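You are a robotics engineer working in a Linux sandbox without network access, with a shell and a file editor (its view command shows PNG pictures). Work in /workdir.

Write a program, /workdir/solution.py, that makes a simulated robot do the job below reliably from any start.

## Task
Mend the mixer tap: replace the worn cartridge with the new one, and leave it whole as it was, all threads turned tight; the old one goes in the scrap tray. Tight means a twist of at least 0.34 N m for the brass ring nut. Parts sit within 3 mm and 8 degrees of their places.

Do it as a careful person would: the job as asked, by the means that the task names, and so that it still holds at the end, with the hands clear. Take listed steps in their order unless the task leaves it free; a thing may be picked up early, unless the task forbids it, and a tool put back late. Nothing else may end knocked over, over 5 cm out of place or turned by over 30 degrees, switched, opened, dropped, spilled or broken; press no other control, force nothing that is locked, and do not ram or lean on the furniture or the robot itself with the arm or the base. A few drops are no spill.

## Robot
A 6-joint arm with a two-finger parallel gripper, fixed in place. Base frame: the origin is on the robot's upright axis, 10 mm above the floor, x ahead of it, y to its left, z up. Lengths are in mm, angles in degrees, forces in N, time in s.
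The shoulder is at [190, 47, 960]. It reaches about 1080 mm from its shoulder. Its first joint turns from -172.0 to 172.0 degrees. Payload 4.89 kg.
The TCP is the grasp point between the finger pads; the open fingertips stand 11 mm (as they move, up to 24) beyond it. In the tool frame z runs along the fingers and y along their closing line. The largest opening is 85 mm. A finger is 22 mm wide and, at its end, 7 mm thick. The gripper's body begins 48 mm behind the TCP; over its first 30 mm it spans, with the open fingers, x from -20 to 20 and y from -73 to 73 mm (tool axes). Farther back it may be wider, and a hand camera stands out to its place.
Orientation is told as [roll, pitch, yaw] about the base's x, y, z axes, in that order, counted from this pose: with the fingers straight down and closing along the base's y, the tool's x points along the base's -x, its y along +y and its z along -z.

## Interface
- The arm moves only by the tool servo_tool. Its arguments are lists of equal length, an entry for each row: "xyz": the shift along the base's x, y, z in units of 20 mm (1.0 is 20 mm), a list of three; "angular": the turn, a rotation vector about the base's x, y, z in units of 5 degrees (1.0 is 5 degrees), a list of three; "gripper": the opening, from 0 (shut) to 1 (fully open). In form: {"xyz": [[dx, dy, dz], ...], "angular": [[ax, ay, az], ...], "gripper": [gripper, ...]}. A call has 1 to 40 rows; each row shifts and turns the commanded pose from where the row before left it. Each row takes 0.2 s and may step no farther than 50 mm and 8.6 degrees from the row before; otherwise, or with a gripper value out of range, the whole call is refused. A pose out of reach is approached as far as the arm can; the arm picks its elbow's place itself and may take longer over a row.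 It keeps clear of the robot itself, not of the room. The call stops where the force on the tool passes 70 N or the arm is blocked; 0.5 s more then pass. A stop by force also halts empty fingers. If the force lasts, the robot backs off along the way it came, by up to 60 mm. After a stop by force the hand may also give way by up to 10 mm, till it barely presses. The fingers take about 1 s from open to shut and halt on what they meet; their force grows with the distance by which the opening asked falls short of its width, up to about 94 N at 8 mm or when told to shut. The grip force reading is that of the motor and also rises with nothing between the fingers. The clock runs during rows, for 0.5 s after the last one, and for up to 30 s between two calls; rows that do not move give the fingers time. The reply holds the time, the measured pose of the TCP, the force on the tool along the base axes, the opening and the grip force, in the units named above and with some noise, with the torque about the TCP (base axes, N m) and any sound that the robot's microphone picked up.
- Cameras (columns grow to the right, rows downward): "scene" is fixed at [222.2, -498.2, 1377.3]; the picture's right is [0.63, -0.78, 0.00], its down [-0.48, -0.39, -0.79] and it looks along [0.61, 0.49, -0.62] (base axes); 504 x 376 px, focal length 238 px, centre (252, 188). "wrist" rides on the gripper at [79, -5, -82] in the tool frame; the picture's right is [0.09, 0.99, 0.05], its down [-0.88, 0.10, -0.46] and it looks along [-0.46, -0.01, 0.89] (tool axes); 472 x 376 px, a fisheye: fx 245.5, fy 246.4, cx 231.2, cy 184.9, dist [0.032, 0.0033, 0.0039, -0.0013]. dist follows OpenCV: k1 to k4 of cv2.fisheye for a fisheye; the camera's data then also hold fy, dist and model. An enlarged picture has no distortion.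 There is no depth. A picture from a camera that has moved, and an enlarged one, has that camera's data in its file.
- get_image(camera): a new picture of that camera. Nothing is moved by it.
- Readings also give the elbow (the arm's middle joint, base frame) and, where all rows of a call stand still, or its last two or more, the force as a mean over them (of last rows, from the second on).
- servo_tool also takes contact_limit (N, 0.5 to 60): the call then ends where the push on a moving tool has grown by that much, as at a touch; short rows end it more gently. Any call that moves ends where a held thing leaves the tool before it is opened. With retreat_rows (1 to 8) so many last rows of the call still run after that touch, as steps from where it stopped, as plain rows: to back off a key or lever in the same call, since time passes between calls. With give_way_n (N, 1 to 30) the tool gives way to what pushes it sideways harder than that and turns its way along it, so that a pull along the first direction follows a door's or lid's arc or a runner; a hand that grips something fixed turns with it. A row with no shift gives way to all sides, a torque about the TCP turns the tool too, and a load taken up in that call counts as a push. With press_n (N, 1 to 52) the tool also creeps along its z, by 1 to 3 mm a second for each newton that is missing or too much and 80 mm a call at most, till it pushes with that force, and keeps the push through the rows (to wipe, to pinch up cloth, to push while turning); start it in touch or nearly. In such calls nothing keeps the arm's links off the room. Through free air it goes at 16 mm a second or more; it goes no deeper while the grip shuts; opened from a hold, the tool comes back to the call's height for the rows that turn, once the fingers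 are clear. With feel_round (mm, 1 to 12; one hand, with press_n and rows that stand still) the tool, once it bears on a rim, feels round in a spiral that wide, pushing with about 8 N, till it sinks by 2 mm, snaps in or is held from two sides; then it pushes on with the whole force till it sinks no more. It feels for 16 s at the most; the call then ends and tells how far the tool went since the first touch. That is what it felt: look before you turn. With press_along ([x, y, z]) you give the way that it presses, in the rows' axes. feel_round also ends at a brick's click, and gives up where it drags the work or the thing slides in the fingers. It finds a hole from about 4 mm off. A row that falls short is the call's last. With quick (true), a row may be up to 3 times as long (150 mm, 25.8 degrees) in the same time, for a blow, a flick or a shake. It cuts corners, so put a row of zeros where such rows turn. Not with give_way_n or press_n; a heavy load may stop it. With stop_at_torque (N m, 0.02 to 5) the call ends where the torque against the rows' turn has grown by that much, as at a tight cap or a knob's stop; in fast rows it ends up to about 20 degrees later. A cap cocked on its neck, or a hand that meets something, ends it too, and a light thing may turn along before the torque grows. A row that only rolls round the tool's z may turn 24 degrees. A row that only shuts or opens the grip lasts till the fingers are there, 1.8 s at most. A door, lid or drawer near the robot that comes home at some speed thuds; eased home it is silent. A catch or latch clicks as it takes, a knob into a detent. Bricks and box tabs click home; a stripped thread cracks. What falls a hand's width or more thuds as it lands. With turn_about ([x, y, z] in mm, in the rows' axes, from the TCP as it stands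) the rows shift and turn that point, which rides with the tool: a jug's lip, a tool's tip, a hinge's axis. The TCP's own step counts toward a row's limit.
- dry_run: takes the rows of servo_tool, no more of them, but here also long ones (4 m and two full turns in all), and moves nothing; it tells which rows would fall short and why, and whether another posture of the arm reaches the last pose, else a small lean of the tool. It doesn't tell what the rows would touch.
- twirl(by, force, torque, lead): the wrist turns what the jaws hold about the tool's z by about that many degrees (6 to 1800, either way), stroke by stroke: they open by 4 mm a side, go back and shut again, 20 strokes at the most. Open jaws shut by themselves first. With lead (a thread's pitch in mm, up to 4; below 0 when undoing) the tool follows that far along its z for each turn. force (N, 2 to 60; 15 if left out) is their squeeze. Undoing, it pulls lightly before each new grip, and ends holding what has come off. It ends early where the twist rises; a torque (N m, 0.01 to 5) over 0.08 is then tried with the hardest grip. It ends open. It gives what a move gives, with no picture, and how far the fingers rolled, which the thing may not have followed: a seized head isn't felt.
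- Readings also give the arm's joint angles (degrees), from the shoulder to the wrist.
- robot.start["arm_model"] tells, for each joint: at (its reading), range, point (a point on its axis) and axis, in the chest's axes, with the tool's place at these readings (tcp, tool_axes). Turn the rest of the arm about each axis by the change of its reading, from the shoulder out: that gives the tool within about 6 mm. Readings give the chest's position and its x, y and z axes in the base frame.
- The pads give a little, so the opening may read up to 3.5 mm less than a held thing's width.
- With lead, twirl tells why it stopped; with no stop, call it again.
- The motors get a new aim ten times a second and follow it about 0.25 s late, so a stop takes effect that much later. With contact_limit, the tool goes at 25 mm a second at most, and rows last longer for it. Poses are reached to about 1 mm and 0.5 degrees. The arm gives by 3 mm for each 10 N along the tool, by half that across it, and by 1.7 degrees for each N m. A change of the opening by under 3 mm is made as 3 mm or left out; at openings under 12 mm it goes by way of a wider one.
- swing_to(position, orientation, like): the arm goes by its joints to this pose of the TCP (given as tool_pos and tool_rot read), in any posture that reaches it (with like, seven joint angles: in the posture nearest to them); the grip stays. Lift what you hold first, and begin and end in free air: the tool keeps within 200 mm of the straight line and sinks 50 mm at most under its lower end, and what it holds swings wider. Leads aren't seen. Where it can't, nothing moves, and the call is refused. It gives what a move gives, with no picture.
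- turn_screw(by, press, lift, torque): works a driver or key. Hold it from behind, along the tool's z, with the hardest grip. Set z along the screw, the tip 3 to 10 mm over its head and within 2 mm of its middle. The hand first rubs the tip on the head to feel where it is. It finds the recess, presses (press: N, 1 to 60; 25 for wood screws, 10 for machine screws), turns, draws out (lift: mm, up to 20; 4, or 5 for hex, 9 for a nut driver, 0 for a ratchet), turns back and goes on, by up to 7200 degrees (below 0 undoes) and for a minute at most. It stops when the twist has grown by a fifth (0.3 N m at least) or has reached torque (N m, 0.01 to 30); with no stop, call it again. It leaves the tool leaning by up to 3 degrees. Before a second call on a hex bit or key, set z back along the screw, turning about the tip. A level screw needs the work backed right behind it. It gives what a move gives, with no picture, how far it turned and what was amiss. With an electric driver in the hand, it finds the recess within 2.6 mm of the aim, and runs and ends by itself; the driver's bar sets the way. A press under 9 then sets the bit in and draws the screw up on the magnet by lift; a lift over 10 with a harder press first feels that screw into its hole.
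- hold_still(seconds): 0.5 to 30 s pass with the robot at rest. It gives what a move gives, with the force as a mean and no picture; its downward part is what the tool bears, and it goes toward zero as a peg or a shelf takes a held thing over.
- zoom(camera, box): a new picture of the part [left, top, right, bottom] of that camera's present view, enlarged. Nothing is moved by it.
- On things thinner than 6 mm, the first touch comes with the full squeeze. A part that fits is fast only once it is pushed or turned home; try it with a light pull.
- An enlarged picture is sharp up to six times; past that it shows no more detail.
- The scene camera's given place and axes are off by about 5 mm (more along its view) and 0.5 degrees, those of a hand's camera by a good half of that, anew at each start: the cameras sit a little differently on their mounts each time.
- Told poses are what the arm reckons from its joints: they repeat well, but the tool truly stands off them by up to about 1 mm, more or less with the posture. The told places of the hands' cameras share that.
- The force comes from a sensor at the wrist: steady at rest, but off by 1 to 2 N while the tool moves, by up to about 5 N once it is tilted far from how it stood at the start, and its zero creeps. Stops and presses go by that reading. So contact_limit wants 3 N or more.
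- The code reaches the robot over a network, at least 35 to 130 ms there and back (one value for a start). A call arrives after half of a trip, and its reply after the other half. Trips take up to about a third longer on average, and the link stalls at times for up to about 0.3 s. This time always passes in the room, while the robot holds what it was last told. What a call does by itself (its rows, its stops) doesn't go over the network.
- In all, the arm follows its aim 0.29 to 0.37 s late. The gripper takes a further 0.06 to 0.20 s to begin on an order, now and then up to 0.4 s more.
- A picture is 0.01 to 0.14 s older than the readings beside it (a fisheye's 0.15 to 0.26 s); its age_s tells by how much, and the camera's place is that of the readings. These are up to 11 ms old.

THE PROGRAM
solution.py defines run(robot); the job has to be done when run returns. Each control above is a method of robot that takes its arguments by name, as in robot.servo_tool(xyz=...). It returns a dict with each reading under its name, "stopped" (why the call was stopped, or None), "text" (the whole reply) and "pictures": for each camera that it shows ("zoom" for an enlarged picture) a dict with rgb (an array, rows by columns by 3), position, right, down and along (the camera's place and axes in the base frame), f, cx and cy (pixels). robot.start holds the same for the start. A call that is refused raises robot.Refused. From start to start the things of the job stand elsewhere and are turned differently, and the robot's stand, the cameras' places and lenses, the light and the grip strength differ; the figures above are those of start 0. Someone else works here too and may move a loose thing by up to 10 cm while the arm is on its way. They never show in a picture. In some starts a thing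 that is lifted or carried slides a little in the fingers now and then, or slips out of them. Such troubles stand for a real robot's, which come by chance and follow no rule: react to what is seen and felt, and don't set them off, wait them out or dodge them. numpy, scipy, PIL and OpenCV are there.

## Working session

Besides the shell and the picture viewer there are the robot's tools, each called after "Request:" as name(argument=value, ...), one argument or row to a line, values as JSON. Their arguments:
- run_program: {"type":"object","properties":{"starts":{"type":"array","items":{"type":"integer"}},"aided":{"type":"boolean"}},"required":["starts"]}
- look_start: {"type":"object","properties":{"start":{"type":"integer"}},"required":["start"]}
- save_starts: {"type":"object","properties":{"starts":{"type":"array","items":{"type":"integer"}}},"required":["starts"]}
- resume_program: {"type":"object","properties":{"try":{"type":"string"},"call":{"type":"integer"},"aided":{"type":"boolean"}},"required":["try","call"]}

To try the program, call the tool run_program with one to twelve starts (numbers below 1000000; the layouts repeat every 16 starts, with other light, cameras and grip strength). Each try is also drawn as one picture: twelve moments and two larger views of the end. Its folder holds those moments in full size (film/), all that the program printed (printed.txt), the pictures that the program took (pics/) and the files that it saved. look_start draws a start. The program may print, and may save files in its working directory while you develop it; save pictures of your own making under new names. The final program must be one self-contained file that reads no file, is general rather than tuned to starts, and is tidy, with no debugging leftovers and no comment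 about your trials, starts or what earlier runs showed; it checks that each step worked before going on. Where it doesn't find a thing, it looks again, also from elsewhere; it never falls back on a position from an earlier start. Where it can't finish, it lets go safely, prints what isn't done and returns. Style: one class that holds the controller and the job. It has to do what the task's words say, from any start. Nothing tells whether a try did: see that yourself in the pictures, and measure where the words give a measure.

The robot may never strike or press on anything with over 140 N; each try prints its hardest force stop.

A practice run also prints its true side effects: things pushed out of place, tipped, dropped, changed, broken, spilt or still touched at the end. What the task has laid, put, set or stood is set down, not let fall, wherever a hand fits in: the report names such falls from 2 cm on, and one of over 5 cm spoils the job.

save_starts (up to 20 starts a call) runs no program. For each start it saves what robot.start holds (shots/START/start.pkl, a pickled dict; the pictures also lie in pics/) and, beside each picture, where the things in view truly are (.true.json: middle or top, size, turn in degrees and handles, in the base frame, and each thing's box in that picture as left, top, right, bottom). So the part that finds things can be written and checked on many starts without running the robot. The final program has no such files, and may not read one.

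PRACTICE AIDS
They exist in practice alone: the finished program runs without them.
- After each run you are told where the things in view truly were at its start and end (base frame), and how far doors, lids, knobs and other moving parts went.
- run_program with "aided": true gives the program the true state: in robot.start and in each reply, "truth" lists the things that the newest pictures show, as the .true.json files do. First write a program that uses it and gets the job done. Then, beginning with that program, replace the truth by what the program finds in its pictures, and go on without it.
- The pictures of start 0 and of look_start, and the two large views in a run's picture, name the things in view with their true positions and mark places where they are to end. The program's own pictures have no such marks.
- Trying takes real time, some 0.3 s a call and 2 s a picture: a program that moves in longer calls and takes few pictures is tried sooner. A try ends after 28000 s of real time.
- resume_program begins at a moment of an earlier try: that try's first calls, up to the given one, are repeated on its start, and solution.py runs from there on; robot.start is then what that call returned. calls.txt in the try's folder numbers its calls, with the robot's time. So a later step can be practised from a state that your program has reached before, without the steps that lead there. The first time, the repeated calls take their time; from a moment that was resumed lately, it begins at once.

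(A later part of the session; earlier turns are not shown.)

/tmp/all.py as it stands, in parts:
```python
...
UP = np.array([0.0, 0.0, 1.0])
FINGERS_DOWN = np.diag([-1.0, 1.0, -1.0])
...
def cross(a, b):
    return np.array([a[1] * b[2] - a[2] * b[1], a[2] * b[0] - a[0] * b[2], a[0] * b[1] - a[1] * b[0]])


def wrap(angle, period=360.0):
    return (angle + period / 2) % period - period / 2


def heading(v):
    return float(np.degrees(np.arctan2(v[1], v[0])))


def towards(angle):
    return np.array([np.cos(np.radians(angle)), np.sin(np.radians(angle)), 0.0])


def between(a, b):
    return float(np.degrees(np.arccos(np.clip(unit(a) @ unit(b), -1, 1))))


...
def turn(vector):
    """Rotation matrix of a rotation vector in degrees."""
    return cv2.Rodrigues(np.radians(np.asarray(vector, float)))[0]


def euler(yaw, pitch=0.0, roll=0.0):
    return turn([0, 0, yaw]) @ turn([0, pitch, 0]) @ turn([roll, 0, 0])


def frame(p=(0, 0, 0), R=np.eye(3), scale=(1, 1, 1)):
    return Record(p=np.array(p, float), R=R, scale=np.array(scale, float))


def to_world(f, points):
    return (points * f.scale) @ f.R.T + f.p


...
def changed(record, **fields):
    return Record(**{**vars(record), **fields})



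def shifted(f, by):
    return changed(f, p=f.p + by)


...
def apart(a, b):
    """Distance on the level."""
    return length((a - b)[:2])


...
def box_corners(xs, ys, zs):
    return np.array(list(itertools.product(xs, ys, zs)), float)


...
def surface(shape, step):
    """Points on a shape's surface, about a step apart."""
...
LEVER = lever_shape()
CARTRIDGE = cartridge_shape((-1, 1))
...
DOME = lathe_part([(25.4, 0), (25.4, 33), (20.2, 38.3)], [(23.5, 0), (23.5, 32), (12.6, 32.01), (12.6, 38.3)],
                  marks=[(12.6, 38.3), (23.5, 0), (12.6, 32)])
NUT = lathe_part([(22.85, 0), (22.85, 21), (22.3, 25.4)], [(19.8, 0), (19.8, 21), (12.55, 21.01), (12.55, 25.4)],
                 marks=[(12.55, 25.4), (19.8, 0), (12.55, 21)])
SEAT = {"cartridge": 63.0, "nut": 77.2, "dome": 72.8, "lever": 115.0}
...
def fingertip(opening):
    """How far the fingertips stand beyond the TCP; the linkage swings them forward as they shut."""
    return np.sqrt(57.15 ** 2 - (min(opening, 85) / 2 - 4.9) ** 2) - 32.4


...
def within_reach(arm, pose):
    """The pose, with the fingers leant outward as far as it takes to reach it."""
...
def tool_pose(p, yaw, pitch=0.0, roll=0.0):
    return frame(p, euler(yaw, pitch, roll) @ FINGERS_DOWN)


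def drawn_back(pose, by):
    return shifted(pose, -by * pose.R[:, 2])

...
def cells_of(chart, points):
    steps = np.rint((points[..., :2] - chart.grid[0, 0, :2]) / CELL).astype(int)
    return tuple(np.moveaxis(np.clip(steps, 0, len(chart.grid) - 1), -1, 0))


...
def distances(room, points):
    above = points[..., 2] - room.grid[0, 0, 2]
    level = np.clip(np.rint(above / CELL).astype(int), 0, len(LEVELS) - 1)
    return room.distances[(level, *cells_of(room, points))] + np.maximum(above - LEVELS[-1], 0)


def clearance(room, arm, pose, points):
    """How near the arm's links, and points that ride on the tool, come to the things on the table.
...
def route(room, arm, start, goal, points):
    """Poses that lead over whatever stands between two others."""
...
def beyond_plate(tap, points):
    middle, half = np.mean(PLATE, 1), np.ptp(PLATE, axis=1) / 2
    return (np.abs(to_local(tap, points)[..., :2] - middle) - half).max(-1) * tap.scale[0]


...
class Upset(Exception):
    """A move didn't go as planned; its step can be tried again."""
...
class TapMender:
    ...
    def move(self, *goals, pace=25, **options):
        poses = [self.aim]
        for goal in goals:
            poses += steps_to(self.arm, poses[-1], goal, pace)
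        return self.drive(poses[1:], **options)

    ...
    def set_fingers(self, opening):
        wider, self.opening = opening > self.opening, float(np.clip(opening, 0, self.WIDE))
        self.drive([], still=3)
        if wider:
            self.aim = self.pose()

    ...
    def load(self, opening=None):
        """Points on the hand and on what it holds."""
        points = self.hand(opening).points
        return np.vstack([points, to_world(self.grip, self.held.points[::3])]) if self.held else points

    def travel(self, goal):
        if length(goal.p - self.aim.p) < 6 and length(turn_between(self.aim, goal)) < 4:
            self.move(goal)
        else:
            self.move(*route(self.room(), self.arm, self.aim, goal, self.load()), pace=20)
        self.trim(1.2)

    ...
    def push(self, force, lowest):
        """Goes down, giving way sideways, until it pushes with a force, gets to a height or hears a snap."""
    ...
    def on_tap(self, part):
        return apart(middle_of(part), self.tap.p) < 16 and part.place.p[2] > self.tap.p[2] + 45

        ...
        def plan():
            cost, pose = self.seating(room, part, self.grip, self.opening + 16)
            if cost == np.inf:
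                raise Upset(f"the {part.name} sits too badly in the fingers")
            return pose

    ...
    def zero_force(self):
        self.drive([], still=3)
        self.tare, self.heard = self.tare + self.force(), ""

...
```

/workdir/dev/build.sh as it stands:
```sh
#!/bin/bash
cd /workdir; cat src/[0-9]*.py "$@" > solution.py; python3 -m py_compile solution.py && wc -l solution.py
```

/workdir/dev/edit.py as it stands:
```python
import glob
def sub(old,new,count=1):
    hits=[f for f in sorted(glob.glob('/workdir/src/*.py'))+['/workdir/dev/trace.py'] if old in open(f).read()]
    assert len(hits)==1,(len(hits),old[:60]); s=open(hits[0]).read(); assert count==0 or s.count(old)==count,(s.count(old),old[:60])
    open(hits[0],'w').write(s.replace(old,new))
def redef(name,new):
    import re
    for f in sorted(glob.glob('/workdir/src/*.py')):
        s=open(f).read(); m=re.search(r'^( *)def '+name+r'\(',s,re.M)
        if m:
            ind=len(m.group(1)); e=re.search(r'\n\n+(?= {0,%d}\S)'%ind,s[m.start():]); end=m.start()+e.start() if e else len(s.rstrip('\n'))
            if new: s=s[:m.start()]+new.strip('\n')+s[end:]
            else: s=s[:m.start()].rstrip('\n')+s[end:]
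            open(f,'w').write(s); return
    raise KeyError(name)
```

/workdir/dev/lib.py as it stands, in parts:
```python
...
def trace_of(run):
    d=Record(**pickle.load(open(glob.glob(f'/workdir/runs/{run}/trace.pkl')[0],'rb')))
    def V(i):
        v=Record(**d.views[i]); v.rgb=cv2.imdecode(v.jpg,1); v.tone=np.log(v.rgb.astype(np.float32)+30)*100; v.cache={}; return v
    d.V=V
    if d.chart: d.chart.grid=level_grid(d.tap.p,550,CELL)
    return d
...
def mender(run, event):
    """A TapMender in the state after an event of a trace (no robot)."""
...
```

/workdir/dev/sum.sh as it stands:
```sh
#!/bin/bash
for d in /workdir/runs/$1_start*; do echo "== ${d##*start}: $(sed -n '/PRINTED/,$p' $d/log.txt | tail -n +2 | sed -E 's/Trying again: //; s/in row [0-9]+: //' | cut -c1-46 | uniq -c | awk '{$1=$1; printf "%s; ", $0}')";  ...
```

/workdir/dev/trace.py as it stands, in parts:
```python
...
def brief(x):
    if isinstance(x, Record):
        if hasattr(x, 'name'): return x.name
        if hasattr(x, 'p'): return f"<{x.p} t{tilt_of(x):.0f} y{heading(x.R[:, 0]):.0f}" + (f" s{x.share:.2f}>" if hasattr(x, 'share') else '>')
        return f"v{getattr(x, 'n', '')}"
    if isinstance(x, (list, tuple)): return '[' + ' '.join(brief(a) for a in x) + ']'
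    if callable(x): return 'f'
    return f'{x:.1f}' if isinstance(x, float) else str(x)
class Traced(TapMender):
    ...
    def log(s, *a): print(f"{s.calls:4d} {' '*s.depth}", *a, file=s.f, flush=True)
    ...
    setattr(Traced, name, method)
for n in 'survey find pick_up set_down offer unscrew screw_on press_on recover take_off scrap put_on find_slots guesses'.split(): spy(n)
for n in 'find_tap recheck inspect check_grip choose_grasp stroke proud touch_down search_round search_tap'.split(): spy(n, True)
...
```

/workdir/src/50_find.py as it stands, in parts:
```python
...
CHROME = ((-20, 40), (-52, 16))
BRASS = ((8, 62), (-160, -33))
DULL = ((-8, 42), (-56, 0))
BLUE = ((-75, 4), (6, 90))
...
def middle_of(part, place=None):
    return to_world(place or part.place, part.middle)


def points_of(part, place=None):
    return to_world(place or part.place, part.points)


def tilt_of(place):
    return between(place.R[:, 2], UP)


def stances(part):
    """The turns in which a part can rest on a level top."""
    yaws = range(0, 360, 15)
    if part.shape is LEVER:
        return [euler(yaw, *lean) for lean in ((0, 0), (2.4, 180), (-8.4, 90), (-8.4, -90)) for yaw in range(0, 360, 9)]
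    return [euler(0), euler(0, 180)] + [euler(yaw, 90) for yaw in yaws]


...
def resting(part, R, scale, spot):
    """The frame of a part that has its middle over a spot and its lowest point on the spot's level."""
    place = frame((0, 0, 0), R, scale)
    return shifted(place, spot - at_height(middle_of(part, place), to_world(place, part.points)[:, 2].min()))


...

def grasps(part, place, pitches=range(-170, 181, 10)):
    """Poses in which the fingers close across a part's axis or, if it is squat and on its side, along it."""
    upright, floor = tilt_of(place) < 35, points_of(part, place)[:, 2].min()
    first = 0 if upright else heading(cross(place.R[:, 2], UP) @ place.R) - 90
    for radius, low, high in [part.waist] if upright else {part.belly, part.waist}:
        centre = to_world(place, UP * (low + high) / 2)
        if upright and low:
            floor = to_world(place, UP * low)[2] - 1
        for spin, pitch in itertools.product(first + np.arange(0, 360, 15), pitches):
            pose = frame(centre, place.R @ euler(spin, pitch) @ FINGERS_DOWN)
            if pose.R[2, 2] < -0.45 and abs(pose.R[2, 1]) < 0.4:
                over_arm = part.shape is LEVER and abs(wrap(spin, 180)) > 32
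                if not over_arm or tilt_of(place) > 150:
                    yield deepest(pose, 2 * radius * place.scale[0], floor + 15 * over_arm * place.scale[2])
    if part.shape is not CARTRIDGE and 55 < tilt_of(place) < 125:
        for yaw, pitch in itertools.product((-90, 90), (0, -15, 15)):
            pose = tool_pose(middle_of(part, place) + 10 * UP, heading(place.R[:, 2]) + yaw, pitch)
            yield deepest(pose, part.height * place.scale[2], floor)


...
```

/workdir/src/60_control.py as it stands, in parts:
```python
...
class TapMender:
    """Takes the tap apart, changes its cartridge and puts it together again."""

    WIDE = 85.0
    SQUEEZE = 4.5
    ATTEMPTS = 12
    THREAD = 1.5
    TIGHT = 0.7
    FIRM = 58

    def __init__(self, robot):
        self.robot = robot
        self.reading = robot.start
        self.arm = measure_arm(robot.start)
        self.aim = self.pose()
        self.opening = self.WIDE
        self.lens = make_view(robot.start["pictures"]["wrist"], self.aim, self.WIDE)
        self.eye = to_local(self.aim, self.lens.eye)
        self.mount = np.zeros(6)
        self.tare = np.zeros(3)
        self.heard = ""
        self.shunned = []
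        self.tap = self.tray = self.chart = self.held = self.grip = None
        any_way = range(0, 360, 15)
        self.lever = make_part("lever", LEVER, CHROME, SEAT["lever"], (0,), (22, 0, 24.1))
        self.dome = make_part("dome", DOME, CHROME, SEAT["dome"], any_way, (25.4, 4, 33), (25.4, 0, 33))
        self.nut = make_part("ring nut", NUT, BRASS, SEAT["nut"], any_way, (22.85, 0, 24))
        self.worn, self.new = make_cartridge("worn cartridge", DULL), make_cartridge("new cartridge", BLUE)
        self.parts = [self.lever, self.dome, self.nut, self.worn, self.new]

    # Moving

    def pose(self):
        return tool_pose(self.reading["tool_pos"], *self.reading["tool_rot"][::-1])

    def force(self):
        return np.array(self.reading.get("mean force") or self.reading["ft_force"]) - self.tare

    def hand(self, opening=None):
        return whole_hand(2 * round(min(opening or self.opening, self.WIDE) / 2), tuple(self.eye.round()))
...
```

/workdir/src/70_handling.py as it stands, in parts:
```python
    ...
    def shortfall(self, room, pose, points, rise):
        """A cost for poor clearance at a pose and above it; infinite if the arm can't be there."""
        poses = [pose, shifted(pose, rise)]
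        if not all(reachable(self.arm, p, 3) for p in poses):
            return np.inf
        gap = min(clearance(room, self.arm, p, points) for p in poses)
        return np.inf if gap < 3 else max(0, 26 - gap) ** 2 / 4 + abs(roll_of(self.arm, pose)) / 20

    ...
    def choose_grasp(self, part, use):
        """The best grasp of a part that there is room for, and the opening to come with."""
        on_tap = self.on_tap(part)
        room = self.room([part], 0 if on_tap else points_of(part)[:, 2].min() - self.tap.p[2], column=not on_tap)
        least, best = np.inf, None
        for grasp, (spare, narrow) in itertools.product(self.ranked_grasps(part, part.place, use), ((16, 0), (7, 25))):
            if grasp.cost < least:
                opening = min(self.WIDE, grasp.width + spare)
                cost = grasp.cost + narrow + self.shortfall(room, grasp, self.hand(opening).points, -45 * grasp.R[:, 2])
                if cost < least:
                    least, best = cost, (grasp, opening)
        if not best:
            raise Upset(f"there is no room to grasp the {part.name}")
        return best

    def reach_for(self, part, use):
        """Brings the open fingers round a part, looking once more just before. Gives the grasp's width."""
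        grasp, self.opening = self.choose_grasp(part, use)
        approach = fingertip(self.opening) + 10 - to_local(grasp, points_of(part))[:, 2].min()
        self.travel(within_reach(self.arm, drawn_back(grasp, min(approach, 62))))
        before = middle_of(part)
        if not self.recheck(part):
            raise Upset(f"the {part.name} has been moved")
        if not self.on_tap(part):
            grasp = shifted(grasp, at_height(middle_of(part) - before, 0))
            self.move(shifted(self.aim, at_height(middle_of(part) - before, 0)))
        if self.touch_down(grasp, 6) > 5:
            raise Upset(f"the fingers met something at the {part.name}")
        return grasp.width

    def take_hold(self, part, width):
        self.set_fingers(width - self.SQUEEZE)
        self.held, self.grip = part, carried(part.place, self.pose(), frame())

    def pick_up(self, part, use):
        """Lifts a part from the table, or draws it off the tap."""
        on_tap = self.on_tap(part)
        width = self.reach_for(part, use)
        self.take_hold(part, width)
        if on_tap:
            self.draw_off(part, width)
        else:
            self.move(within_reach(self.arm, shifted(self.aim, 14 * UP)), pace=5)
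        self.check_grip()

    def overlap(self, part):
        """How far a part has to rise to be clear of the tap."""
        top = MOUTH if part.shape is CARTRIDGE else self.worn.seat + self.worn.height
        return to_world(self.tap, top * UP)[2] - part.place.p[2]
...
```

```bash
cd /workdir && cat > /tmp/e.py <<'E'
exec(open('/workdir/dev/edit.py').read())
redef('make_part','''
def section(radius, low, high, x=0.0, cost=0):
    """A stretch by which a part can be gripped: on its axis, or flat-sided at x on the lever's arm."""
    return Record(radius=radius, low=low, middle=np.array([x, 0, (low + high) / 2]), cost=cost)


def make_part(name, shape, tint, seat, spins, sections, fit=8):
    """A loose part. It goes on the tap at any of the spins, and begins to bind that fit (mm) short of home."""
    height, points = shape.solids[0].outer[-1, 1], surface(shape, 3)
    return Record(name=name, shape=shape, tint=tint, seat=seat, spins=spins, sections=sections, fit=fit,
                  height=height, middle=UP * height / 2, points=points, hull=points[ConvexHull(points).vertices],
                  place=None, fast=False)
''')
redef('make_cartridge','''
def make_parts():
    """The lever, the dome, the ring nut, the worn cartridge and the new one."""
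    any_way = range(0, 360, 15)
    steps = [section(11.9, 35.3, 50.5), section(16.8, 0, 34.5), section(4.8, 51.3, 70, cost=200)]
    return [make_part("lever", LEVER, CHROME, SEAT["lever"], (0,), [section(22, 0, 24.1), section(9.7, 0, 50, -60, 500)]),
            make_part("dome", DOME, CHROME, SEAT["dome"], any_way, [section(25.4, 4, 33)]),
            make_part("ring nut", NUT, BRASS, SEAT["nut"], any_way, [section(22.85, 0, 24)]),
            make_part("worn cartridge", CARTRIDGE, DULL, SEAT["cartridge"], (0, 180), steps, 21),
            make_part("new cartridge", CARTRIDGE, BLUE, SEAT["cartridge"], (0, 180), steps, 21)]
''')
s=open('/workdir/src/60_control.py').read(); a=s.index('        any_way = range'); b=s.index('\n    # Moving')
s=s[:a]+'''        self.parts = make_parts()
        self.lever, self.dome, self.nut, self.worn, self.new = self.parts
'''+s[b:]; open('/workdir/src/60_control.py','w').write(s)
redef('grasps','''
def grasps(part, place, pitches=range(-170, 181, 10)):
    """Poses in which the fingers close across a part's axis or, if it is squat and on its side, along it."""
    tilt, ground = tilt_of(place), points_of(part, place)[:, 2].min()
    for hold in part.sections[:1] if tilt < 35 and part.shape is CARTRIDGE else part.sections:
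        floor = to_world(place, UP * hold.low)[2] - 1 if tilt < 35 and hold.low else ground
        first = 0 if tilt < 35 else heading(cross(place.R[:, 2], UP) @ place.R) - 90
        for spin, pitch in itertools.product((0, 180) if hold.middle[0] else first + np.arange(0, 360, 15), pitches):
            pose = frame(to_world(place, hold.middle), place.R @ euler(spin, pitch) @ FINGERS_DOWN)
            over_arm = part.shape is LEVER and abs(wrap(spin, 180)) > 32
            if pose.R[2, 2] < -0.45 and abs(pose.R[2, 1]) < 0.4 and (not over_arm or tilt > 150):
                yield deepest(pose, 2 * hold.radius * place.scale[0], floor + 15 * over_arm * place.scale[2], hold.cost)
    if part.shape is not CARTRIDGE and 55 < tilt < 125:
        for yaw, pitch in itertools.product((-90, 90), (0, -15, 15)):
            pose = tool_pose(middle_of(part, place) + 10 * UP, heading(place.R[:, 2]) + yaw, pitch)
            yield deepest(pose, part.height * place.scale[2], ground)
''')
redef('deepest','''
def deepest(pose, width, floor, cost=0):
    """A grasp of that width, drawn back until the fingertips keep off the floor. Leaning adds to its cost."""
    tips = to_world(pose, box_corners((-11, 11), (-width / 2 - 7, width / 2 + 7), (fingertip(width),)))
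    back, lean = max(0, floor + 2.5 - tips[:, 2].min()) / -pose.R[2, 2], between(pose.R[:, 2], -UP)
    cost += lean + lean ** 2 / 60 + 60 * abs(pose.R[2, 1]) if back < fingertip(width) + 1 else np.inf
    return changed(drawn_back(pose, back), width=width, cost=cost)
''')
E
python3 /tmp/e.py; cat > dev/t_hem.py <<'E'
exec(open('/workdir/dev/lib.py').read())
def attempt(m,part):
    try: g,o=m.choose_grasp(part,m.rest_cost); return f'ok w{g.width:.0f} lean{180-tilt_of(g):.0f} c{g.cost:.0f}'
    except Upset: return 'NO ROOM'
def one(run):
    rng=np.random.default_rng(sum(run.encode())); d=trace_of(run); k=[i for i,e in enumerate(d.events) if e['part']=='new cartridge' and e['place']][0]
    m,d=mender(run,k); out=[]
    boxes={n:t for n,t in d.truth.items() if 'centre' in t and not any(w in n for w in('cartridge','dome','lever','nut'))}
    def hit(pts):
        for n,t in boxes.items():
            q=(pts-t['centre'])@euler(t['yaw'])
            if (np.abs(q[:,:2])<np.array(t['size'][:2])/2).all(1).any(): return n
        if beyond_plate(m.tap,pts).min()<0: return 'plate'
        if m.chart.inset[cells_of(m.chart,pts)].min()<5: return 'edge'
    for part in (m.new,m.new,m.new,m.nut,m.dome,m.lever):
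        keep=part.place
        while True:
            S=stances(part); R=S[rng.integers(2 if part is m.new else 0,len(S))]; p=resting(part,R,m.tap.scale,m.tap.p+rng.uniform(110,200)*towards(rng.uniform(0,360)))
            if hit(points_of(part,p)): continue
            way=towards(rng.uniform(0,360)) if part is m.lever or tilt_of(p)%180<5 else cross(R[:,2],UP)*rng.choice([-1,1])
            h=next(((s,hit(points_of(part,p)+s*way)) for s in range(100) if hit(points_of(part,p)+s*way)),None)
            if h and h[1]!='edge': break
        part.place=shifted(p,h[0]*way); out.append(f'{part.name[:5]} t{tilt_of(p):.0f} {h[1][-10:]}: '+attempt(m,part)); part.place=keep
    return run[-2:]+' '+' | '.join(out)
if __name__=='__main__':
    for run,n in (('025_start44','worn'),('025_start0','lever')):
        m,d=mender(run,-1); print(run,attempt(m,getattr(m,n)))
    from multiprocessing import Pool
    with Pool(2) as P:
        for r in P.imap(one,[f'024_start{s}' for s in (33,34,36,37,38,41,42,43)]+['025_start46','025_start47','021_start13','021_start17']): print(r,flush=True)
E
time OMP_NUM_THREADS=1 timeout 560 python3 dev/t_hem.py
```

```text
025_start44 NO ROOM
025_start0 NO ROOM
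33 new c t90 plate: ok w22 lean33 c127 | new c t90 plate: NO ROOM | new c t90 plate: NO ROOM | ring  t90 leaflet: NO ROOM | dome t90 plate: NO ROOM | lever t90 leaflet: NO ROOM
34 new c t90 leaflet: ok w37 lean0 c450 | new c t90 plate: ok w37 lean33 c127 | new c t90 scrap tray: ok w26 lean33 c127 | ring  t90 plate: NO ROOM | dome t90 plate: ok w57 lean18 c141 | lever t90 leaflet: NO ROOM
36 new c t90 plate: ok w24 lean33 c127 | new c t90 leaflet: ok w24 lean33 c127 | new c t90 plate: ok w34 lean18 c492 | ring  t90 scrap tray: ok w27 lean0 c169 | dome t90 plate: ok w40 lean15 c169 | lever t90 scrap tray: NO ROOM
37 new c t90 plate: ok w32 lean33 c532 | new c t90 plate: ok w22 lean0 c450 | new c t90 plate: ok w32 lean33 c127 | ring  t90 plate: ok w25 lean15 c204 | dome t90 plate: ok w38 lean15 c182 | lever t0 leaflet: NO ROOM
38 new c t90 leaflet: NO ROOM | new c t90 leaflet: ok w26 lean42 c129 | new c t90 plate: ok w37 lean33 c127 | ring  t90 scrap tray: ok w28 lean15 c185 | dome t90 plate: ok w55 lean18 c492 | lever t90 plate: ok w30 lean15 c189
41 new c t90  spray can: NO ROOM | new c t90 leaflet: ok w33 lean25 c510 | new c t90 plate: ok w23 lean30 c105 | ring  t90  spray can: NO ROOM | dome t90 plate: ok w50 lean33 c532 | lever t90 plate: NO ROOM
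42 new c t90 leaflet: ok w24 lean30 c105 | new c t90 leaflet: ok w10 lean30 c305 | new c t90 plate: ok w24 lean40 c108 | ring  t90 plate: ok w25 lean0 c169 | dome t90 plate: ok w37 lean15 c174 | lever t0 plate: NO ROOM
43 new c t90 leaflet: ok w36 lean10 c465 | new c t90 plate: ok w36 lean15 c484 | new c t90 scrap tray: NO ROOM | ring  t90 scrap tray: NO ROOM | dome t90 plate: ok w42 lean0 c150 | lever t0 scrap tray: ok w48 lean0 c0
46 new c t90 leaflet: ok w32 lean15 c484 | new c t90 plate: ok w23 lean42 c129 | new c t90 leaflet: NO ROOM | ring  t90 leaflet: NO ROOM | dome t90 paste tube: ok w35 lean15 c182 | lever t90 paste tube: ok w25 lean0 c183
47 new c t90 plate: ok w25 lean40 c108 | new c t90 plate: ok w25 lean33 c127 | new c t90 leaflet: ok w35 lean0 c450 | ring  t90 scrap tray: NO ROOM | dome t90 plate: ok w38 lean15 c171 | lever t90 leaflet: ok w27 lean0 c178
13 new c t90 leaflet: ok w34 lean18 c492 | new c t90 plate: NO ROOM | new c t90 plate: ok w24 lean25 c510 | ring  t90 plate: ok w46 lean18 c141 | dome t90 leaflet: ok w51 lean33 c532 | lever t0 plate: NO ROOM
17 new c t90 plate: ok w22 lean33 c127 | new c t90 plate: ok w9 lean15 c684 | new c t90 plate: NO ROOM | ring  t90 plate: NO ROOM | dome t90 leaflet: NO ROOM | lever t0 plate: ok w41 lean10 c13
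real	0m13.076s
user	0m23.377s
sys	0m0.976s
```

```bash
cd /workdir && cat > /tmp/e.py <<'E'
exec(open('/workdir/dev/edit.py').read())
sub('''        """The best grasp of a part that there is room for, and the opening to come with."""''','''        """The best grasp of a part that there is room for, if any, and the opening to come with."""''')
sub('''        if not best:
            raise Upset(f"there is no room to grasp the {part.name}")
        return best
''','''        return best

    def plan_drag(self, part):
        """A pose in which the shut fingertips bear on top of a part, and a shift that draws it toward open table."""
        points, middle, hand = points_of(part), middle_of(part), self.hand(2).points
        room = self.room([part], points[:, 2].min() - self.tap.p[2])

        def merit(way):
            open_way = sum(np.minimum(distances(room, points + s * way), 12).mean() for s in (8, 16, 24))
            end = middle + 24 * way
            return (8 * open_way + distances(room, end + 110 * UP) - max(apart(end, self.arm.root), 780) / 2
                    + min(room.inset[cells_of(room, end)], 70))

        way = max((towards(angle) for angle in range(0, 360, 10)), key=merit)
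        tops = [p for p in points[::7] if p[2] > points[np.linalg.norm((points - p)[:, :2], axis=1) < 13, 2].max() - 1.5]
        options = []
        for top, yaw, pitch in itertools.product(tops[::1 + len(tops) // 8], range(0, 360, 30), (0, 15, -15, 35, -35)):
            pose = tool_pose(top, yaw, pitch)
            pose = shifted(pose, top - to_world(pose, np.array([11 * np.sign(-pose.R[2, 0].round(2)), 0, fingertip(0)])))
            cost = self.shortfall(room, pose, hand, 24 * way + 10 * UP) + 2 * abs(pitch) + apart(top, middle)
            options.append((cost, len(options), pose))
        if not options or min(options)[0] == np.inf or self.on_tap(part):
            raise Upset(f"there is no room to get at the {part.name}")
        return min(options)[2], 24 * way

    def drag_out(self, part):
        pose, shift = self.plan_drag(part)
        self.set_fingers(2)
        self.travel(within_reach(self.arm, shifted(pose, 20 * UP)))
        self.zero_force()
        self.move(shifted(pose, 4 * UP), pace=5)
        self.push(2, pose.p[2] - 6)
        self.move(shifted(self.aim, shift), pace=2.5)
        self.move(within_reach(self.arm, shifted(self.aim, 20 * UP)), pace=5)
''')
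sub('''        grasp, self.opening = self.choose_grasp(part, use)
''','''        choice = self.choose_grasp(part, use)
        if not choice:
            self.drag_out(part)
            raise Upset(f"the {part.name} was hemmed in")
        grasp, self.opening = choice
''')
sub('ATTEMPTS = 12','ATTEMPTS = 16')
sub("'survey find pick_up","'drag_out survey find pick_up")
E
python3 /tmp/e.py; python3 - <<'E'
s=open('/workdir/dev/t_hem.py').read()
a=s.index('def attempt'); b=s.index('def one')
s=s[:a]+'''def attempt(m,part):
    for n in range(10):
        c=m.choose_grasp(part,m.rest_cost)
        if c: return f'ok{n}'
        try: pose,shift=m.plan_drag(part)
        except Upset: return f'NO ROOM {n} out{apart(part.place.p,m.arm.root):.0f}'
        part.place=shifted(part.place,shift*0.6)
    return f'NEVER out{apart(part.place.p,m.arm.root):.0f}'
'''+s[b:]
open('/workdir/dev/t_hem.py','w').write(s)
E
time OMP_NUM_THREADS=1 timeout 560 python3 dev/t_hem.py
```

```text
025_start44 ok1
025_start0 ok1
33 new c t90 plate: ok0 | new c t90 plate: ok1 | new c t90 plate: ok1 | ring  t90 leaflet: ok1 | dome t90 plate: ok1 | lever t90 leaflet: ok8
34 new c t90 leaflet: ok0 | new c t90 plate: ok0 | new c t90 scrap tray: ok0 | ring  t90 plate: ok3 | dome t90 plate: ok0 | lever t90 leaflet: ok4
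36 new c t90 plate: ok0 | new c t90 leaflet: ok0 | new c t90 plate: ok0 | ring  t90 scrap tray: ok0 | dome t90 plate: ok0 | lever t90 scrap tray: ok1
37 new c t90 plate: ok0 | new c t90 plate: ok0 | new c t90 plate: ok0 | ring  t90 plate: ok0 | dome t90 plate: ok0 | lever t0 leaflet: ok1
38 new c t90 leaflet: ok1 | new c t90 leaflet: ok0 | new c t90 plate: ok0 | ring  t90 scrap tray: ok0 | dome t90 plate: ok0 | lever t90 plate: ok0
41 new c t90  spray can: ok1 | new c t90 leaflet: ok0 | new c t90 plate: ok0 | ring  t90  spray can: ok3 | dome t90 plate: ok0 | lever t90 plate: ok1
42 new c t90 leaflet: ok0 | new c t90 leaflet: ok0 | new c t90 plate: ok0 | ring  t90 plate: ok0 | dome t90 plate: ok0 | lever t0 plate: ok1
43 new c t90 leaflet: ok0 | new c t90 plate: ok0 | new c t90 scrap tray: ok1 | ring  t90 scrap tray: ok1 | dome t90 plate: ok0 | lever t0 scrap tray: ok0
46 new c t90 leaflet: ok0 | new c t90 plate: ok0 | new c t90 leaflet: ok1 | ring  t90 leaflet: ok1 | dome t90 paste tube: ok0 | lever t90 paste tube: ok0
47 new c t90 plate: ok0 | new c t90 plate: ok0 | new c t90 leaflet: ok0 | ring  t90 scrap tray: ok1 | dome t90 plate: ok0 | lever t90 leaflet: ok0
13 new c t90 leaflet: ok0 | new c t90 plate: ok1 | new c t90 plate: ok0 | ring  t90 plate: ok0 | dome t90 leaflet: ok0 | lever t0 plate: ok3
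17 new c t90 plate: ok0 | new c t90 plate: ok0 | new c t90 plate: ok1 | ring  t90 plate: ok1 | dome t90 leaflet: NO ROOM 0 out1060 | lever t0 plate: ok0
real	0m20.943s
user	0m37.136s
sys	0m1.722s
```

```bash
cd /workdir && cat > dev/drop.py <<'E'


# ---- dev: the fingers open once in mid-carry for some parts, to practise picking fallen parts up
class Dropper(Traced):
    def __init__(s, robot):
        super().__init__(robot); s.rng = np.random.default_rng(int(robot.start['pictures']['wrist']['rgb'].sum())); s.n = 0
        s.when = set(s.rng.choice(9, DROPS, replace=False).tolist()); s.log('drops at', s.when); s.dragged = set()
    def choose_grasp(s, part, use):
        if tilt_of(part.place) > 20 and part.name not in s.dragged and not s.on_tap(part):
            s.dragged.add(part.name); return None
        return super().choose_grasp(part, use)
    def carry(s, plan, rise):
        s.n += 1
        if s.n - 1 in s.when:
            way = route(s.room(), s.arm, s.aim, shifted(plan(), rise * UP), s.load()); mid = way[int(len(way) * s.rng.uniform(0.1, 0.8))]
            mid = changed(mid, R=turn(towards(s.rng.uniform(0, 360)) * s.rng.uniform(8, 30)) @ mid.R)
            room = s.room()
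            while clearance(room, s.arm, mid, s.load()) < 15: mid = shifted(mid, 5 * UP)
            s.travel(within_reach(s.arm, mid)); o = s.opening; s.log('DROP', s.held.name, brief(s.aim))
            s.set_fingers(o + 25); s.set_fingers(o); raise Upset('test drop of the ' + s.held.name)
        return super().carry(plan, rise)
DROPS = 2
Traced = Dropper
E
dev/build.sh dev/trace.py dev/drop.py
```

```text
2051 solution.py
```

Request:
run_program(
  starts=[2,35,48,49,52,53,54,55,56,57,60,61],
  aided=true,
)

```text
start 2: the program ran to its end; ended at 1040 s after 469 calls; force stops 0; side effects: none; picture: runs/026_start2/film.png
truly, at the start (base frame, mm): new cartridge middle [848.0, -347.0, 776.0], turned -172.0 degrees; chrome dome middle [728.0, -351.0, 839.0], turned -91.0 degrees; tap lever middle [694.0, -350.0, 883.0], turned -91.0 degrees; scrap top [720.0, -43.0, 741.0], turned -82.0 degrees
truly, at the end (base frame, mm): chrome dome middle [728.0, -351.0, 839.0], turned 32.0 degrees; tap lever middle [694.0, -350.0, 883.0], turned -92.0 degrees; worn cartridge middle [723.0, -41.0, 780.0], turned -90.0 degrees; scrap top [720.0, -43.0, 741.0], turned -82.0 degrees; tropical insect spray can middle [761.0, -551.0, 814.0], turned 119.0 degrees; scrap tray middle [720.0, -43.0, 751.0], turned -82.0 degrees; leaflet middle [1041.0, -367.0, 874.0], turned -101.0 degrees
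3 retries; The tap is mended.
calls 469 pics 103 real 1006

start 35: the program ran to its end; ended at 1183 s after 563 calls; force stops 0; side effects: none; picture: runs/026_start35/film.png
truly, at the start (base frame, mm): new cartridge middle [28.0, -814.0, 872.0], turned 175.0 degrees; chrome dome middle [195.0, -736.0, 934.0], turned -140.0 degrees; tap lever middle [173.0, -710.0, 978.0], turned -140.0 degrees; scrap top [405.0, -557.0, 836.0], turned -180.0 degrees; spare pink toilet roll middle [655.0, -425.0, 885.0], turned -149.0 degrees; scrap tray middle [405.0, -557.0, 847.0], turned -180.0 degrees
truly, at the end (base frame, mm): chrome dome middle [195.0, -736.0, 934.0], turned -140.0 degrees; tap lever middle [173.0, -710.0, 978.0], turned -140.0 degrees; worn cartridge middle [407.0, -557.0, 876.0], turned -135.0 degrees; scrap top [405.0, -557.0, 836.0], turned -180.0 degrees; leaflet middle [336.0, -908.0, 978.0], turned -140.0 degrees; scrap tray middle [405.0, -557.0, 847.0], turned -180.0 degrees
5 retries; The tap is mended.
calls 563 pics 126 real 1193

start 48: the program ran to its end; ended at 1027 s after 499 calls; force stops 0; side effects: none; picture: runs/026_start48/film.png
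truly, at the start (base frame, mm): new cartridge middle [933.0, -264.0, 788.0], turned -32.0 degrees; chrome dome middle [888.0, -180.0, 844.0], turned -86.0 degrees; tap lever middle [857.0, -182.0, 883.0], turned -86.0 degrees; scrap top [815.0, 5.0, 756.0], turned -78.0 degrees
truly, at the end (base frame, mm): chrome dome middle [888.0, -180.0, 844.0], turned -81.0 degrees; tap lever middle [857.0, -181.0, 883.0], turned -88.0 degrees; worn cartridge middle [817.0, 6.0, 772.0], turned -164.0 degrees; scrap top [815.0, 5.0, 756.0], turned -78.0 degrees; scrap tray middle [815.0, 5.0, 766.0], turned -78.0 degrees; enamel toothpaste tube middle [835.0, -424.0, 829.0], turned -65.0 degrees; leaflet middle [1138.0, -81.0, 870.0], turned -93.0 degrees
4 retries; The tap is mended.
calls 499 pics 111 real 1063

start 49: the program ran to its end; ended at 1182 s after 547 calls; force stops 0; side effects: none; picture: runs/026_start49/film.png
truly, at the start (base frame, mm): new cartridge middle [888.0, -405.0, 706.0], turned 177.0 degrees; chrome dome middle [868.0, -277.0, 759.0], turned -90.0 degrees; tap lever middle [839.0, -277.0, 797.0], turned -90.0 degrees; scrap top [819.0, -58.0, 676.0], turned -53.0 degrees
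truly, at the end (base frame, mm): new cartridge middle [826.0, -29.0, 692.0], turned 84.0 degrees; brass ring nut middle [852.0, -172.0, 685.0], turned -132.0 degrees; chrome dome middle [743.0, -172.0, 690.0], turned -90.0 degrees; tap lever middle [718.0, -396.0, 688.0], turned -90.0 degrees; worn cartridge middle [823.0, -63.0, 710.0], turned -73.0 degrees; scrap top [822.0, -56.0, 676.0], turned -51.0 degrees; scrap tray middle [822.0, -56.0, 686.0], turned -51.0 degrees; leaflet middle [1099.0, -182.0, 794.0], turned -76.0 degrees
14 retries; Stopped: it didn't work in several attempts. Not done: fitting the new
calls 547 pics 105 real 1135

start 52: the program ran to its end; ended at 1250 s after 587 calls; force stops 0; side effects: none; picture: runs/026_start52/film.png
truly, at the start (base frame, mm): new cartridge middle [708.0, 91.0, 692.0], turned -11.0 degrees; chrome dome middle [667.0, 307.0, 751.0], turned -47.0 degrees; tap lever middle [644.0, 286.0, 793.0], turned -47.0 degrees; scrap top [482.0, 443.0, 658.0], turned -35.0 degrees; scrap tray middle [482.0, 443.0, 667.0], turned -35.0 degrees
truly, at the end (base frame, mm): chrome dome middle [667.0, 307.0, 751.0], turned 89.0 degrees; tap lever middle [643.0, 286.0, 793.0], turned -47.0 degrees; worn cartridge middle [483.0, 447.0, 675.0], turned 60.0 degrees; scrap top [482.0, 443.0, 658.0], turned -35.0 degrees; scrap tray middle [482.0, 443.0, 667.0], turned -35.0 degrees; leaflet middle [910.0, 392.0, 776.0], turned -38.0 degrees
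5 retries; The tap is mended.
calls 587 pics 128 real 1262

start 53: the program ran to its end; ended at 515 s after 222 calls; force stops 0; side effects: tp nut on the floor; picture: runs/026_start53/film.png
truly, at the start (base frame, mm): new cartridge middle [978.0, -161.0, 682.0], turned -79.0 degrees; chrome dome middle [851.0, -225.0, 737.0], turned -91.0 degrees; tap lever middle [822.0, -225.0, 776.0], turned -91.0 degrees; scrap top [886.0, -11.0, 650.0], turned -68.0 degrees; scrap tray middle [886.0, -11.0, 660.0], turned -68.0 degrees
truly, at the end (base frame, mm): 
1 retries; Stopped: the ring nut wasn't found. Not done: taking off the ring nut,
calls 222 pics 102 real 765

start 54: the program ran to its end; ended at 1532 s after 658 calls; force stops 0; side effects: none; picture: runs/026_start54/film.png
truly, at the start (base frame, mm): new cartridge middle [835.0, -343.0, 869.0], turned -45.0 degrees; chrome dome middle [824.0, -214.0, 932.0], turned -90.0 degrees; tap lever middle [790.0, -214.0, 973.0], turned -90.0 degrees; scrap top [826.0, -1.0, 834.0], turned -102.0 degrees
truly, at the end (base frame, mm): chrome dome middle [824.0, -214.0, 930.0], turned -93.0 degrees; tap lever middle [790.0, -214.0, 973.0], turned -89.0 degrees; worn cartridge middle [828.0, 1.0, 873.0], turned -90.0 degrees; scrap top [828.0, -1.0, 834.0], turned -101.0 degrees; scrap tray middle [828.0, -1.0, 844.0], turned -101.0 degrees; leaflet middle [1121.0, -154.0, 973.0], turned -81.0 degrees
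5 retries; The tap is mended.
calls 658 pics 160 real 1613

start 55: the program ran to its end; ended at 545 s after 253 calls; force stops 0; side effects: none; picture: runs/026_start55/film.png
truly, at the start (base frame, mm): new cartridge middle [682.0, -378.0, 722.0], turned 136.0 degrees; chrome dome middle [791.0, -218.0, 779.0], turned -89.0 degrees; tap lever middle [761.0, -219.0, 819.0], turned -89.0 degrees; scrap top [780.0, 8.0, 689.0], turned -112.0 degrees; scrap tray middle [780.0, 8.0, 699.0], turned -112.0 degrees
truly, at the end (base frame, mm): new cartridge middle [682.0, -378.0, 722.0], turned 136.0 degrees; brass ring nut middle [1204.0, 168.0, 708.0], turned -145.0 degrees; chrome dome middle [666.0, -97.0, 705.0], turned -94.0 degrees; tap lever middle [754.0, -347.0, 702.0], turned -120.0 degrees; worn cartridge middle [791.0, -219.0, 786.0], turned -89.0 degrees; scrap top [703.0, 202.0, 689.0], turned -124.0 degrees; leaflet middle [984.0, -286.0, 820.0], turned -99.0 degrees
1 retries; Stopped: the ring nut wasn't found. Not done: taking off the ring nut,
calls 253 pics 99 real 806

start 56: the program ran to its end; ended at 1195 s after 575 calls; force stops 0; side effects: none; picture: runs/026_start56/film.png
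truly, at the start (base frame, mm): new cartridge middle [856.0, -470.0, 798.0], turned 158.0 degrees; chrome dome middle [821.0, -303.0, 851.0], turned -93.0 degrees; tap lever middle [792.0, -302.0, 888.0], turned -93.0 degrees; scrap top [741.0, -24.0, 768.0], turned -56.0 degrees; scrap tray middle [741.0, -24.0, 778.0], turned -56.0 degrees
truly, at the end (base frame, mm): chrome dome middle [821.0, -303.0, 851.0], turned -93.0 degrees; tap lever middle [792.0, -301.0, 888.0], turned -94.0 degrees; worn cartridge middle [743.0, -24.0, 802.0], turned -75.0 degrees; scrap top [741.0, -24.0, 768.0], turned -56.0 degrees; scrap tray middle [741.0, -24.0, 778.0], turned -56.0 degrees; leaflet middle [1111.0, -301.0, 888.0], turned -80.0 degrees
6 retries; The tap is mended.
calls 575 pics 115 real 1159

start 57: the program ran to its end; ended at 1381 s after 574 calls; force stops 0; side effects: none; picture: runs/026_start57/film.png
truly, at the start (base frame, mm): new cartridge middle [715.0, -322.0, 676.0], turned -92.0 degrees; chrome dome middle [814.0, -216.0, 731.0], turned -85.0 degrees; tap lever middle [783.0, -219.0, 770.0], turned -85.0 degrees; scrap top [789.0, 45.0, 644.0], turned -99.0 degrees; tropical insect spray can middle [648.0, -161.0, 709.0], turned 37.0 degrees
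truly, at the end (base frame, mm): chrome dome middle [814.0, -216.0, 731.0], turned -91.0 degrees; tap lever middle [783.0, -218.0, 770.0], turned -85.0 degrees; worn cartridge middle [800.0, 17.0, 666.0], turned -12.0 degrees; scrap top [789.0, 46.0, 644.0], turned -99.0 degrees; tropical insect spray can middle [648.0, -161.0, 709.0], turned 37.0 degrees; scrap tray middle [789.0, 46.0, 653.0], turned -99.0 degrees; spare pink toilet roll middle [791.0, -487.0, 686.0], turned 88.0 degrees; leaflet middle [1081.0, -163.0, 755.0], turned -87.0 degrees
5 retries; The tap is mended.
calls 574 pics 159 real 1594

start 60: the program ran to its end; ended at 1011 s after 483 calls; force stops 0; side effects: none; picture: runs/026_start60/film.png
truly, at the start (base frame, mm): new cartridge middle [816.0, -418.0, 843.0], turned 163.0 degrees; chrome dome middle [788.0, -321.0, 903.0], turned -86.0 degrees; tap lever middle [755.0, -324.0, 945.0], turned -86.0 degrees; scrap top [766.0, -77.0, 809.0], turned -109.0 degrees
truly, at the end (base frame, mm): chrome dome middle [788.0, -321.0, 903.0], turned -86.0 degrees; tap lever middle [755.0, -323.0, 945.0], turned -86.0 degrees; worn cartridge middle [769.0, -73.0, 847.0], turned -79.0 degrees; scrap top [766.0, -77.0, 809.0], turned -109.0 degrees; scrap tray middle [766.0, -77.0, 820.0], turned -109.0 degrees; leaflet middle [1037.0, -249.0, 953.0], turned -93.0 degrees; hair dye box middle [717.0, -603.0, 893.0], turned 44.0 degrees
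3 retries; The tap is mended.
calls 483 pics 112 real 1077

start 61: the program ran to its end; ended at 1118 s after 530 calls; force stops 0; side effects: none; picture: runs/026_start61/film.png
truly, at the start (base frame, mm): new cartridge middle [453.0, -510.0, 764.0], turned -58.0 degrees; chrome dome middle [689.0, -446.0, 820.0], turned -174.0 degrees; tap lever middle [686.0, -415.0, 860.0], turned -174.0 degrees; scrap top [854.0, -346.0, 732.0], turned -150.0 degrees; stain powder tub middle [375.0, -312.0, 791.0], turned 53.0 degrees
truly, at the end (base frame, mm): chrome dome middle [689.0, -446.0, 820.0], turned -129.0 degrees; tap lever middle [685.0, -415.0, 860.0], turned -173.0 degrees; worn cartridge middle [858.0, -348.0, 768.0], turned -165.0 degrees; scrap top [854.0, -346.0, 732.0], turned -150.0 degrees; leaflet middle [626.0, -678.0, 854.0], turned 174.0 degrees; stain powder tub middle [375.0, -312.0, 791.0], turned 53.0 degrees; scrap tray middle [854.0, -346.0, 742.0], turned -150.0 degrees
3 retries; The tap is mended.
calls 530 pics 108 real 1046
```

```bash
cd /workdir; dev/sum.sh 026 | grep '^==' | cut -c1-420; grep -v ' \. \[' runs/026_start49/log.txt | sed -n '/DROP new/,$p' | grep -v 'search_\|find \|!! put_on\|recover\|proud' | head -60 | cut -c1-160
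```

```text
== 2: 1 test drop of the dome; 1 the dome was hemmed in; 1 test drop of the dome; 1 The tap is mended.; 
== 35: 1 test drop of the lever; 1 stopped the held thing left the tool; the comm; 1 the lever didn't come to rest where it should; 1 test drop of the ring nut; 1 stopped the held thing left the tool; the comm; 1 The tap is mended.; 
== 48: 1 stopped the held thing left the tool; the comm; 1 test drop of the worn cartridge; 1 the worn cartridge was hemmed in; 1 test drop of the ring nut; 1 The tap is mended.; 
== 49: 1 test drop of the new cartridge; 1 the new cartridge was hemmed in; 1 test drop of the new cartridge; 9 the new cartridge was hemmed in; 1 stopped the held thing left the tool; the comm; 1 the new cartridge was hemmed in; 1 Stopped: it didn't work in several attempts. N; 
== 52: 1 test drop of the worn cartridge; 1 the worn cartridge was hemmed in; 1 test drop of the dome; 1 the dome was hemmed in; 1 stopped the held thing left the tool; the comm; 1 The tap is mended.; 
== 53: 1 test drop of the ring nut; 1 Stopped: the ring nut wasn't found. Not done:; 
== 54: 1 test drop of the lever; 1 the lever was hemmed in; 2 the lever didn't come to rest where it should; 1 stopped the held thing left the tool; the comm; 1 The tap is mended.; 
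== 55: 1 test drop of the ring nut; 1 Stopped: the ring nut wasn't found. Not done:; 
== 56: 4 stopped the held thing left the tool; the comm; 2 test drop of the lever; 1 The tap is mended.; 
== 57: 1 test drop of the worn cartridge; 3 the worn cartridge was hemmed in; 1 test drop of the worn cartridge; 1 The tap is mended.; 
== 60: 1 test drop of the ring nut; 1 the ring nut was hemmed in; 1 test drop of the ring nut; 1 The tap is mended.; 
== 61: 1 test drop of the dome; 1 the dome was hemmed in; 1 test drop of the dome; 1 The tap is mended.; 
 191    DROP new cartridge <[ 885.7 -380.1  770.8] t151 y89>
 193    !! offer test drop of the new cartridge
 196  put_on new cartridge
 201    = inspect new cartridge False None v52 truth [883.0, -439.0, 688.0] 90
 202    guesses new cartridge
 204    = guesses [<[ 880.2 -405.8  689.7] t90 y138 s0.75>]
 209    = inspect new cartridge True <[ 880.  -405.6  689.1] t90 y-133 s0.78> v56 ERR [-0.  -0.3  1.2] tilt 90/90 yaw -48
 209   pick_up new cartridge f
 209    drag_out new cartridge
 222    !! pick_up the new cartridge was hemmed in
 225  put_on new cartridge
 230    = inspect new cartridge True <[ 865.6 -393.4  689.1] t90 y5 s0.76> v58 ERR [-0.2 -0.1  1.2] tilt 90/90 yaw 90
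 230   pick_up new cartridge f
 230    = choose_grasp [<[ 867.2 -409.7  699.6] t180 y95> 47.4]
 233    = recheck new cartridge True <[ 865.6 -393.2  689.8] t90 y5 s0.88> v60 ERR [-0.2  0.1  1.9] tilt 90/90 yaw -90
 235    = touch_down 1.4
 238    = check_grip new cartridge 0.8 <[ 865.7 -393.   703.4] t90 y5 s0.81> v61 ERR [-0.   0.3  1.5] tilt 90/90 yaw -90
 238   set_down
 241    = check_grip new cartridge 2.1 <[ 865.2 -387.6  706.9] t90 y-30 s0.79> v62 ERR [-0.7  0.1  2.1] tilt 90/90 yaw 90
 245    = touch_down 8.5
 248  = put_on False
 248  put_on new cartridge
 254    = inspect new cartridge True <[ 863.9 -387.5  689.1] t90 y-30 s0.79> v63 ERR [-0.1 -0.8  1.2] tilt 90/90 yaw 90
 254   pick_up new cartridge f
 254    = choose_grasp [<[ 852.  -408.   701.9] t150 y-120> 47.4]
 257    = recheck new cartridge True <[ 863.6 -388.2  688.8] t90 y-30 s0.91> v65 ERR [-0.3 -1.5  0.9] tilt 90/90 yaw 90
 259    = touch_down 0.9
 262    = check_grip new cartridge 1.1 <[ 864.  -389.1  702.7] t90 y-31 s0.79> v66 ERR [-1.  -1.3  1. ] tilt 90/90 yaw 89
 262   set_down
 265    = check_grip new cartridge 2.5 <[747.8  72.4 689.5] t2 y-82 s0.84> v67 ERR [0.4 1.3 1.3] tilt 2/2 yaw -0
 267    = touch_down 9.0
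 270  = put_on False
 270  put_on new cartridge
 275    = inspect new cartridge True <[747.1  71.4 673.8] t0 y-84 s0.89> v68 ERR [ 0.1 -0.6  1.7] tilt 0/0 yaw 0
 275   offer new cartridge
 275    pick_up new cartridge f
 275     = choose_grasp [<[747.1  71.4 733.2] t180 y-174> 38.2]
 277     = recheck new cartridge True <[746.8  71.3 674.6] t0 y-84 s0.90> v70 ERR [-0.2 -0.7  2.4] tilt 0/0 yaw 0
 279     = touch_down 0.7
 282     = check_grip new cartridge 1.1 <[747.2  70.9 688.5] t0 y-84 s0.85> v71 ERR [ 0.1 -0.   1.3] tilt 0/0 yaw -0
 283    DROP new cartridge <[815.2 -55.2 827.8] t157 y146>
 285    !! offer test drop of the new cartridge
 288  put_on new cartridge
 293    = inspect new cartridge False None v72 truth [821.0, -23.0, 692.0] 90
 294    guesses new cartridge
 303    = guesses [<[787.4 -19.7 693.2] t90 y-125 s0.61> <[787.2 -19.9 694.4] t91 y-119 s0.60>]
 307    = inspect new cartridge True <[787.2 -19.8 693.3] t90 y-96 s0.66> v83 ERR [-0.1 -0.1  1.2] tilt 90/90 yaw 89
 307   pick_up new cartridge f
 307    drag_out new cartridge
 321    !! pick_up the new cartridge was hemmed in
 324  put_on new cartridge
 330    = inspect new cartridge True <[772.  -23.  693.3] t90 y85 s0.65> v85 ERR [-0.3 -0.2  1.2] tilt 90/90 yaw -90
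 330   pick_up new cartridge f
 330    drag_out new cartridge
 343    !! pick_up the new cartridge was hemmed in
 346  put_on new cartridge
 351    = inspect new cartridge True <[795.6 -19.9 693.2] t90 y85 s0.74> v87 ERR [ 0.3 -0.1  1.2] tilt 90/90 yaw 90
 351   pick_up new cartridge f
 351    drag_out new cartridge
 365    !! pick_up the new cartridge was hemmed in
```

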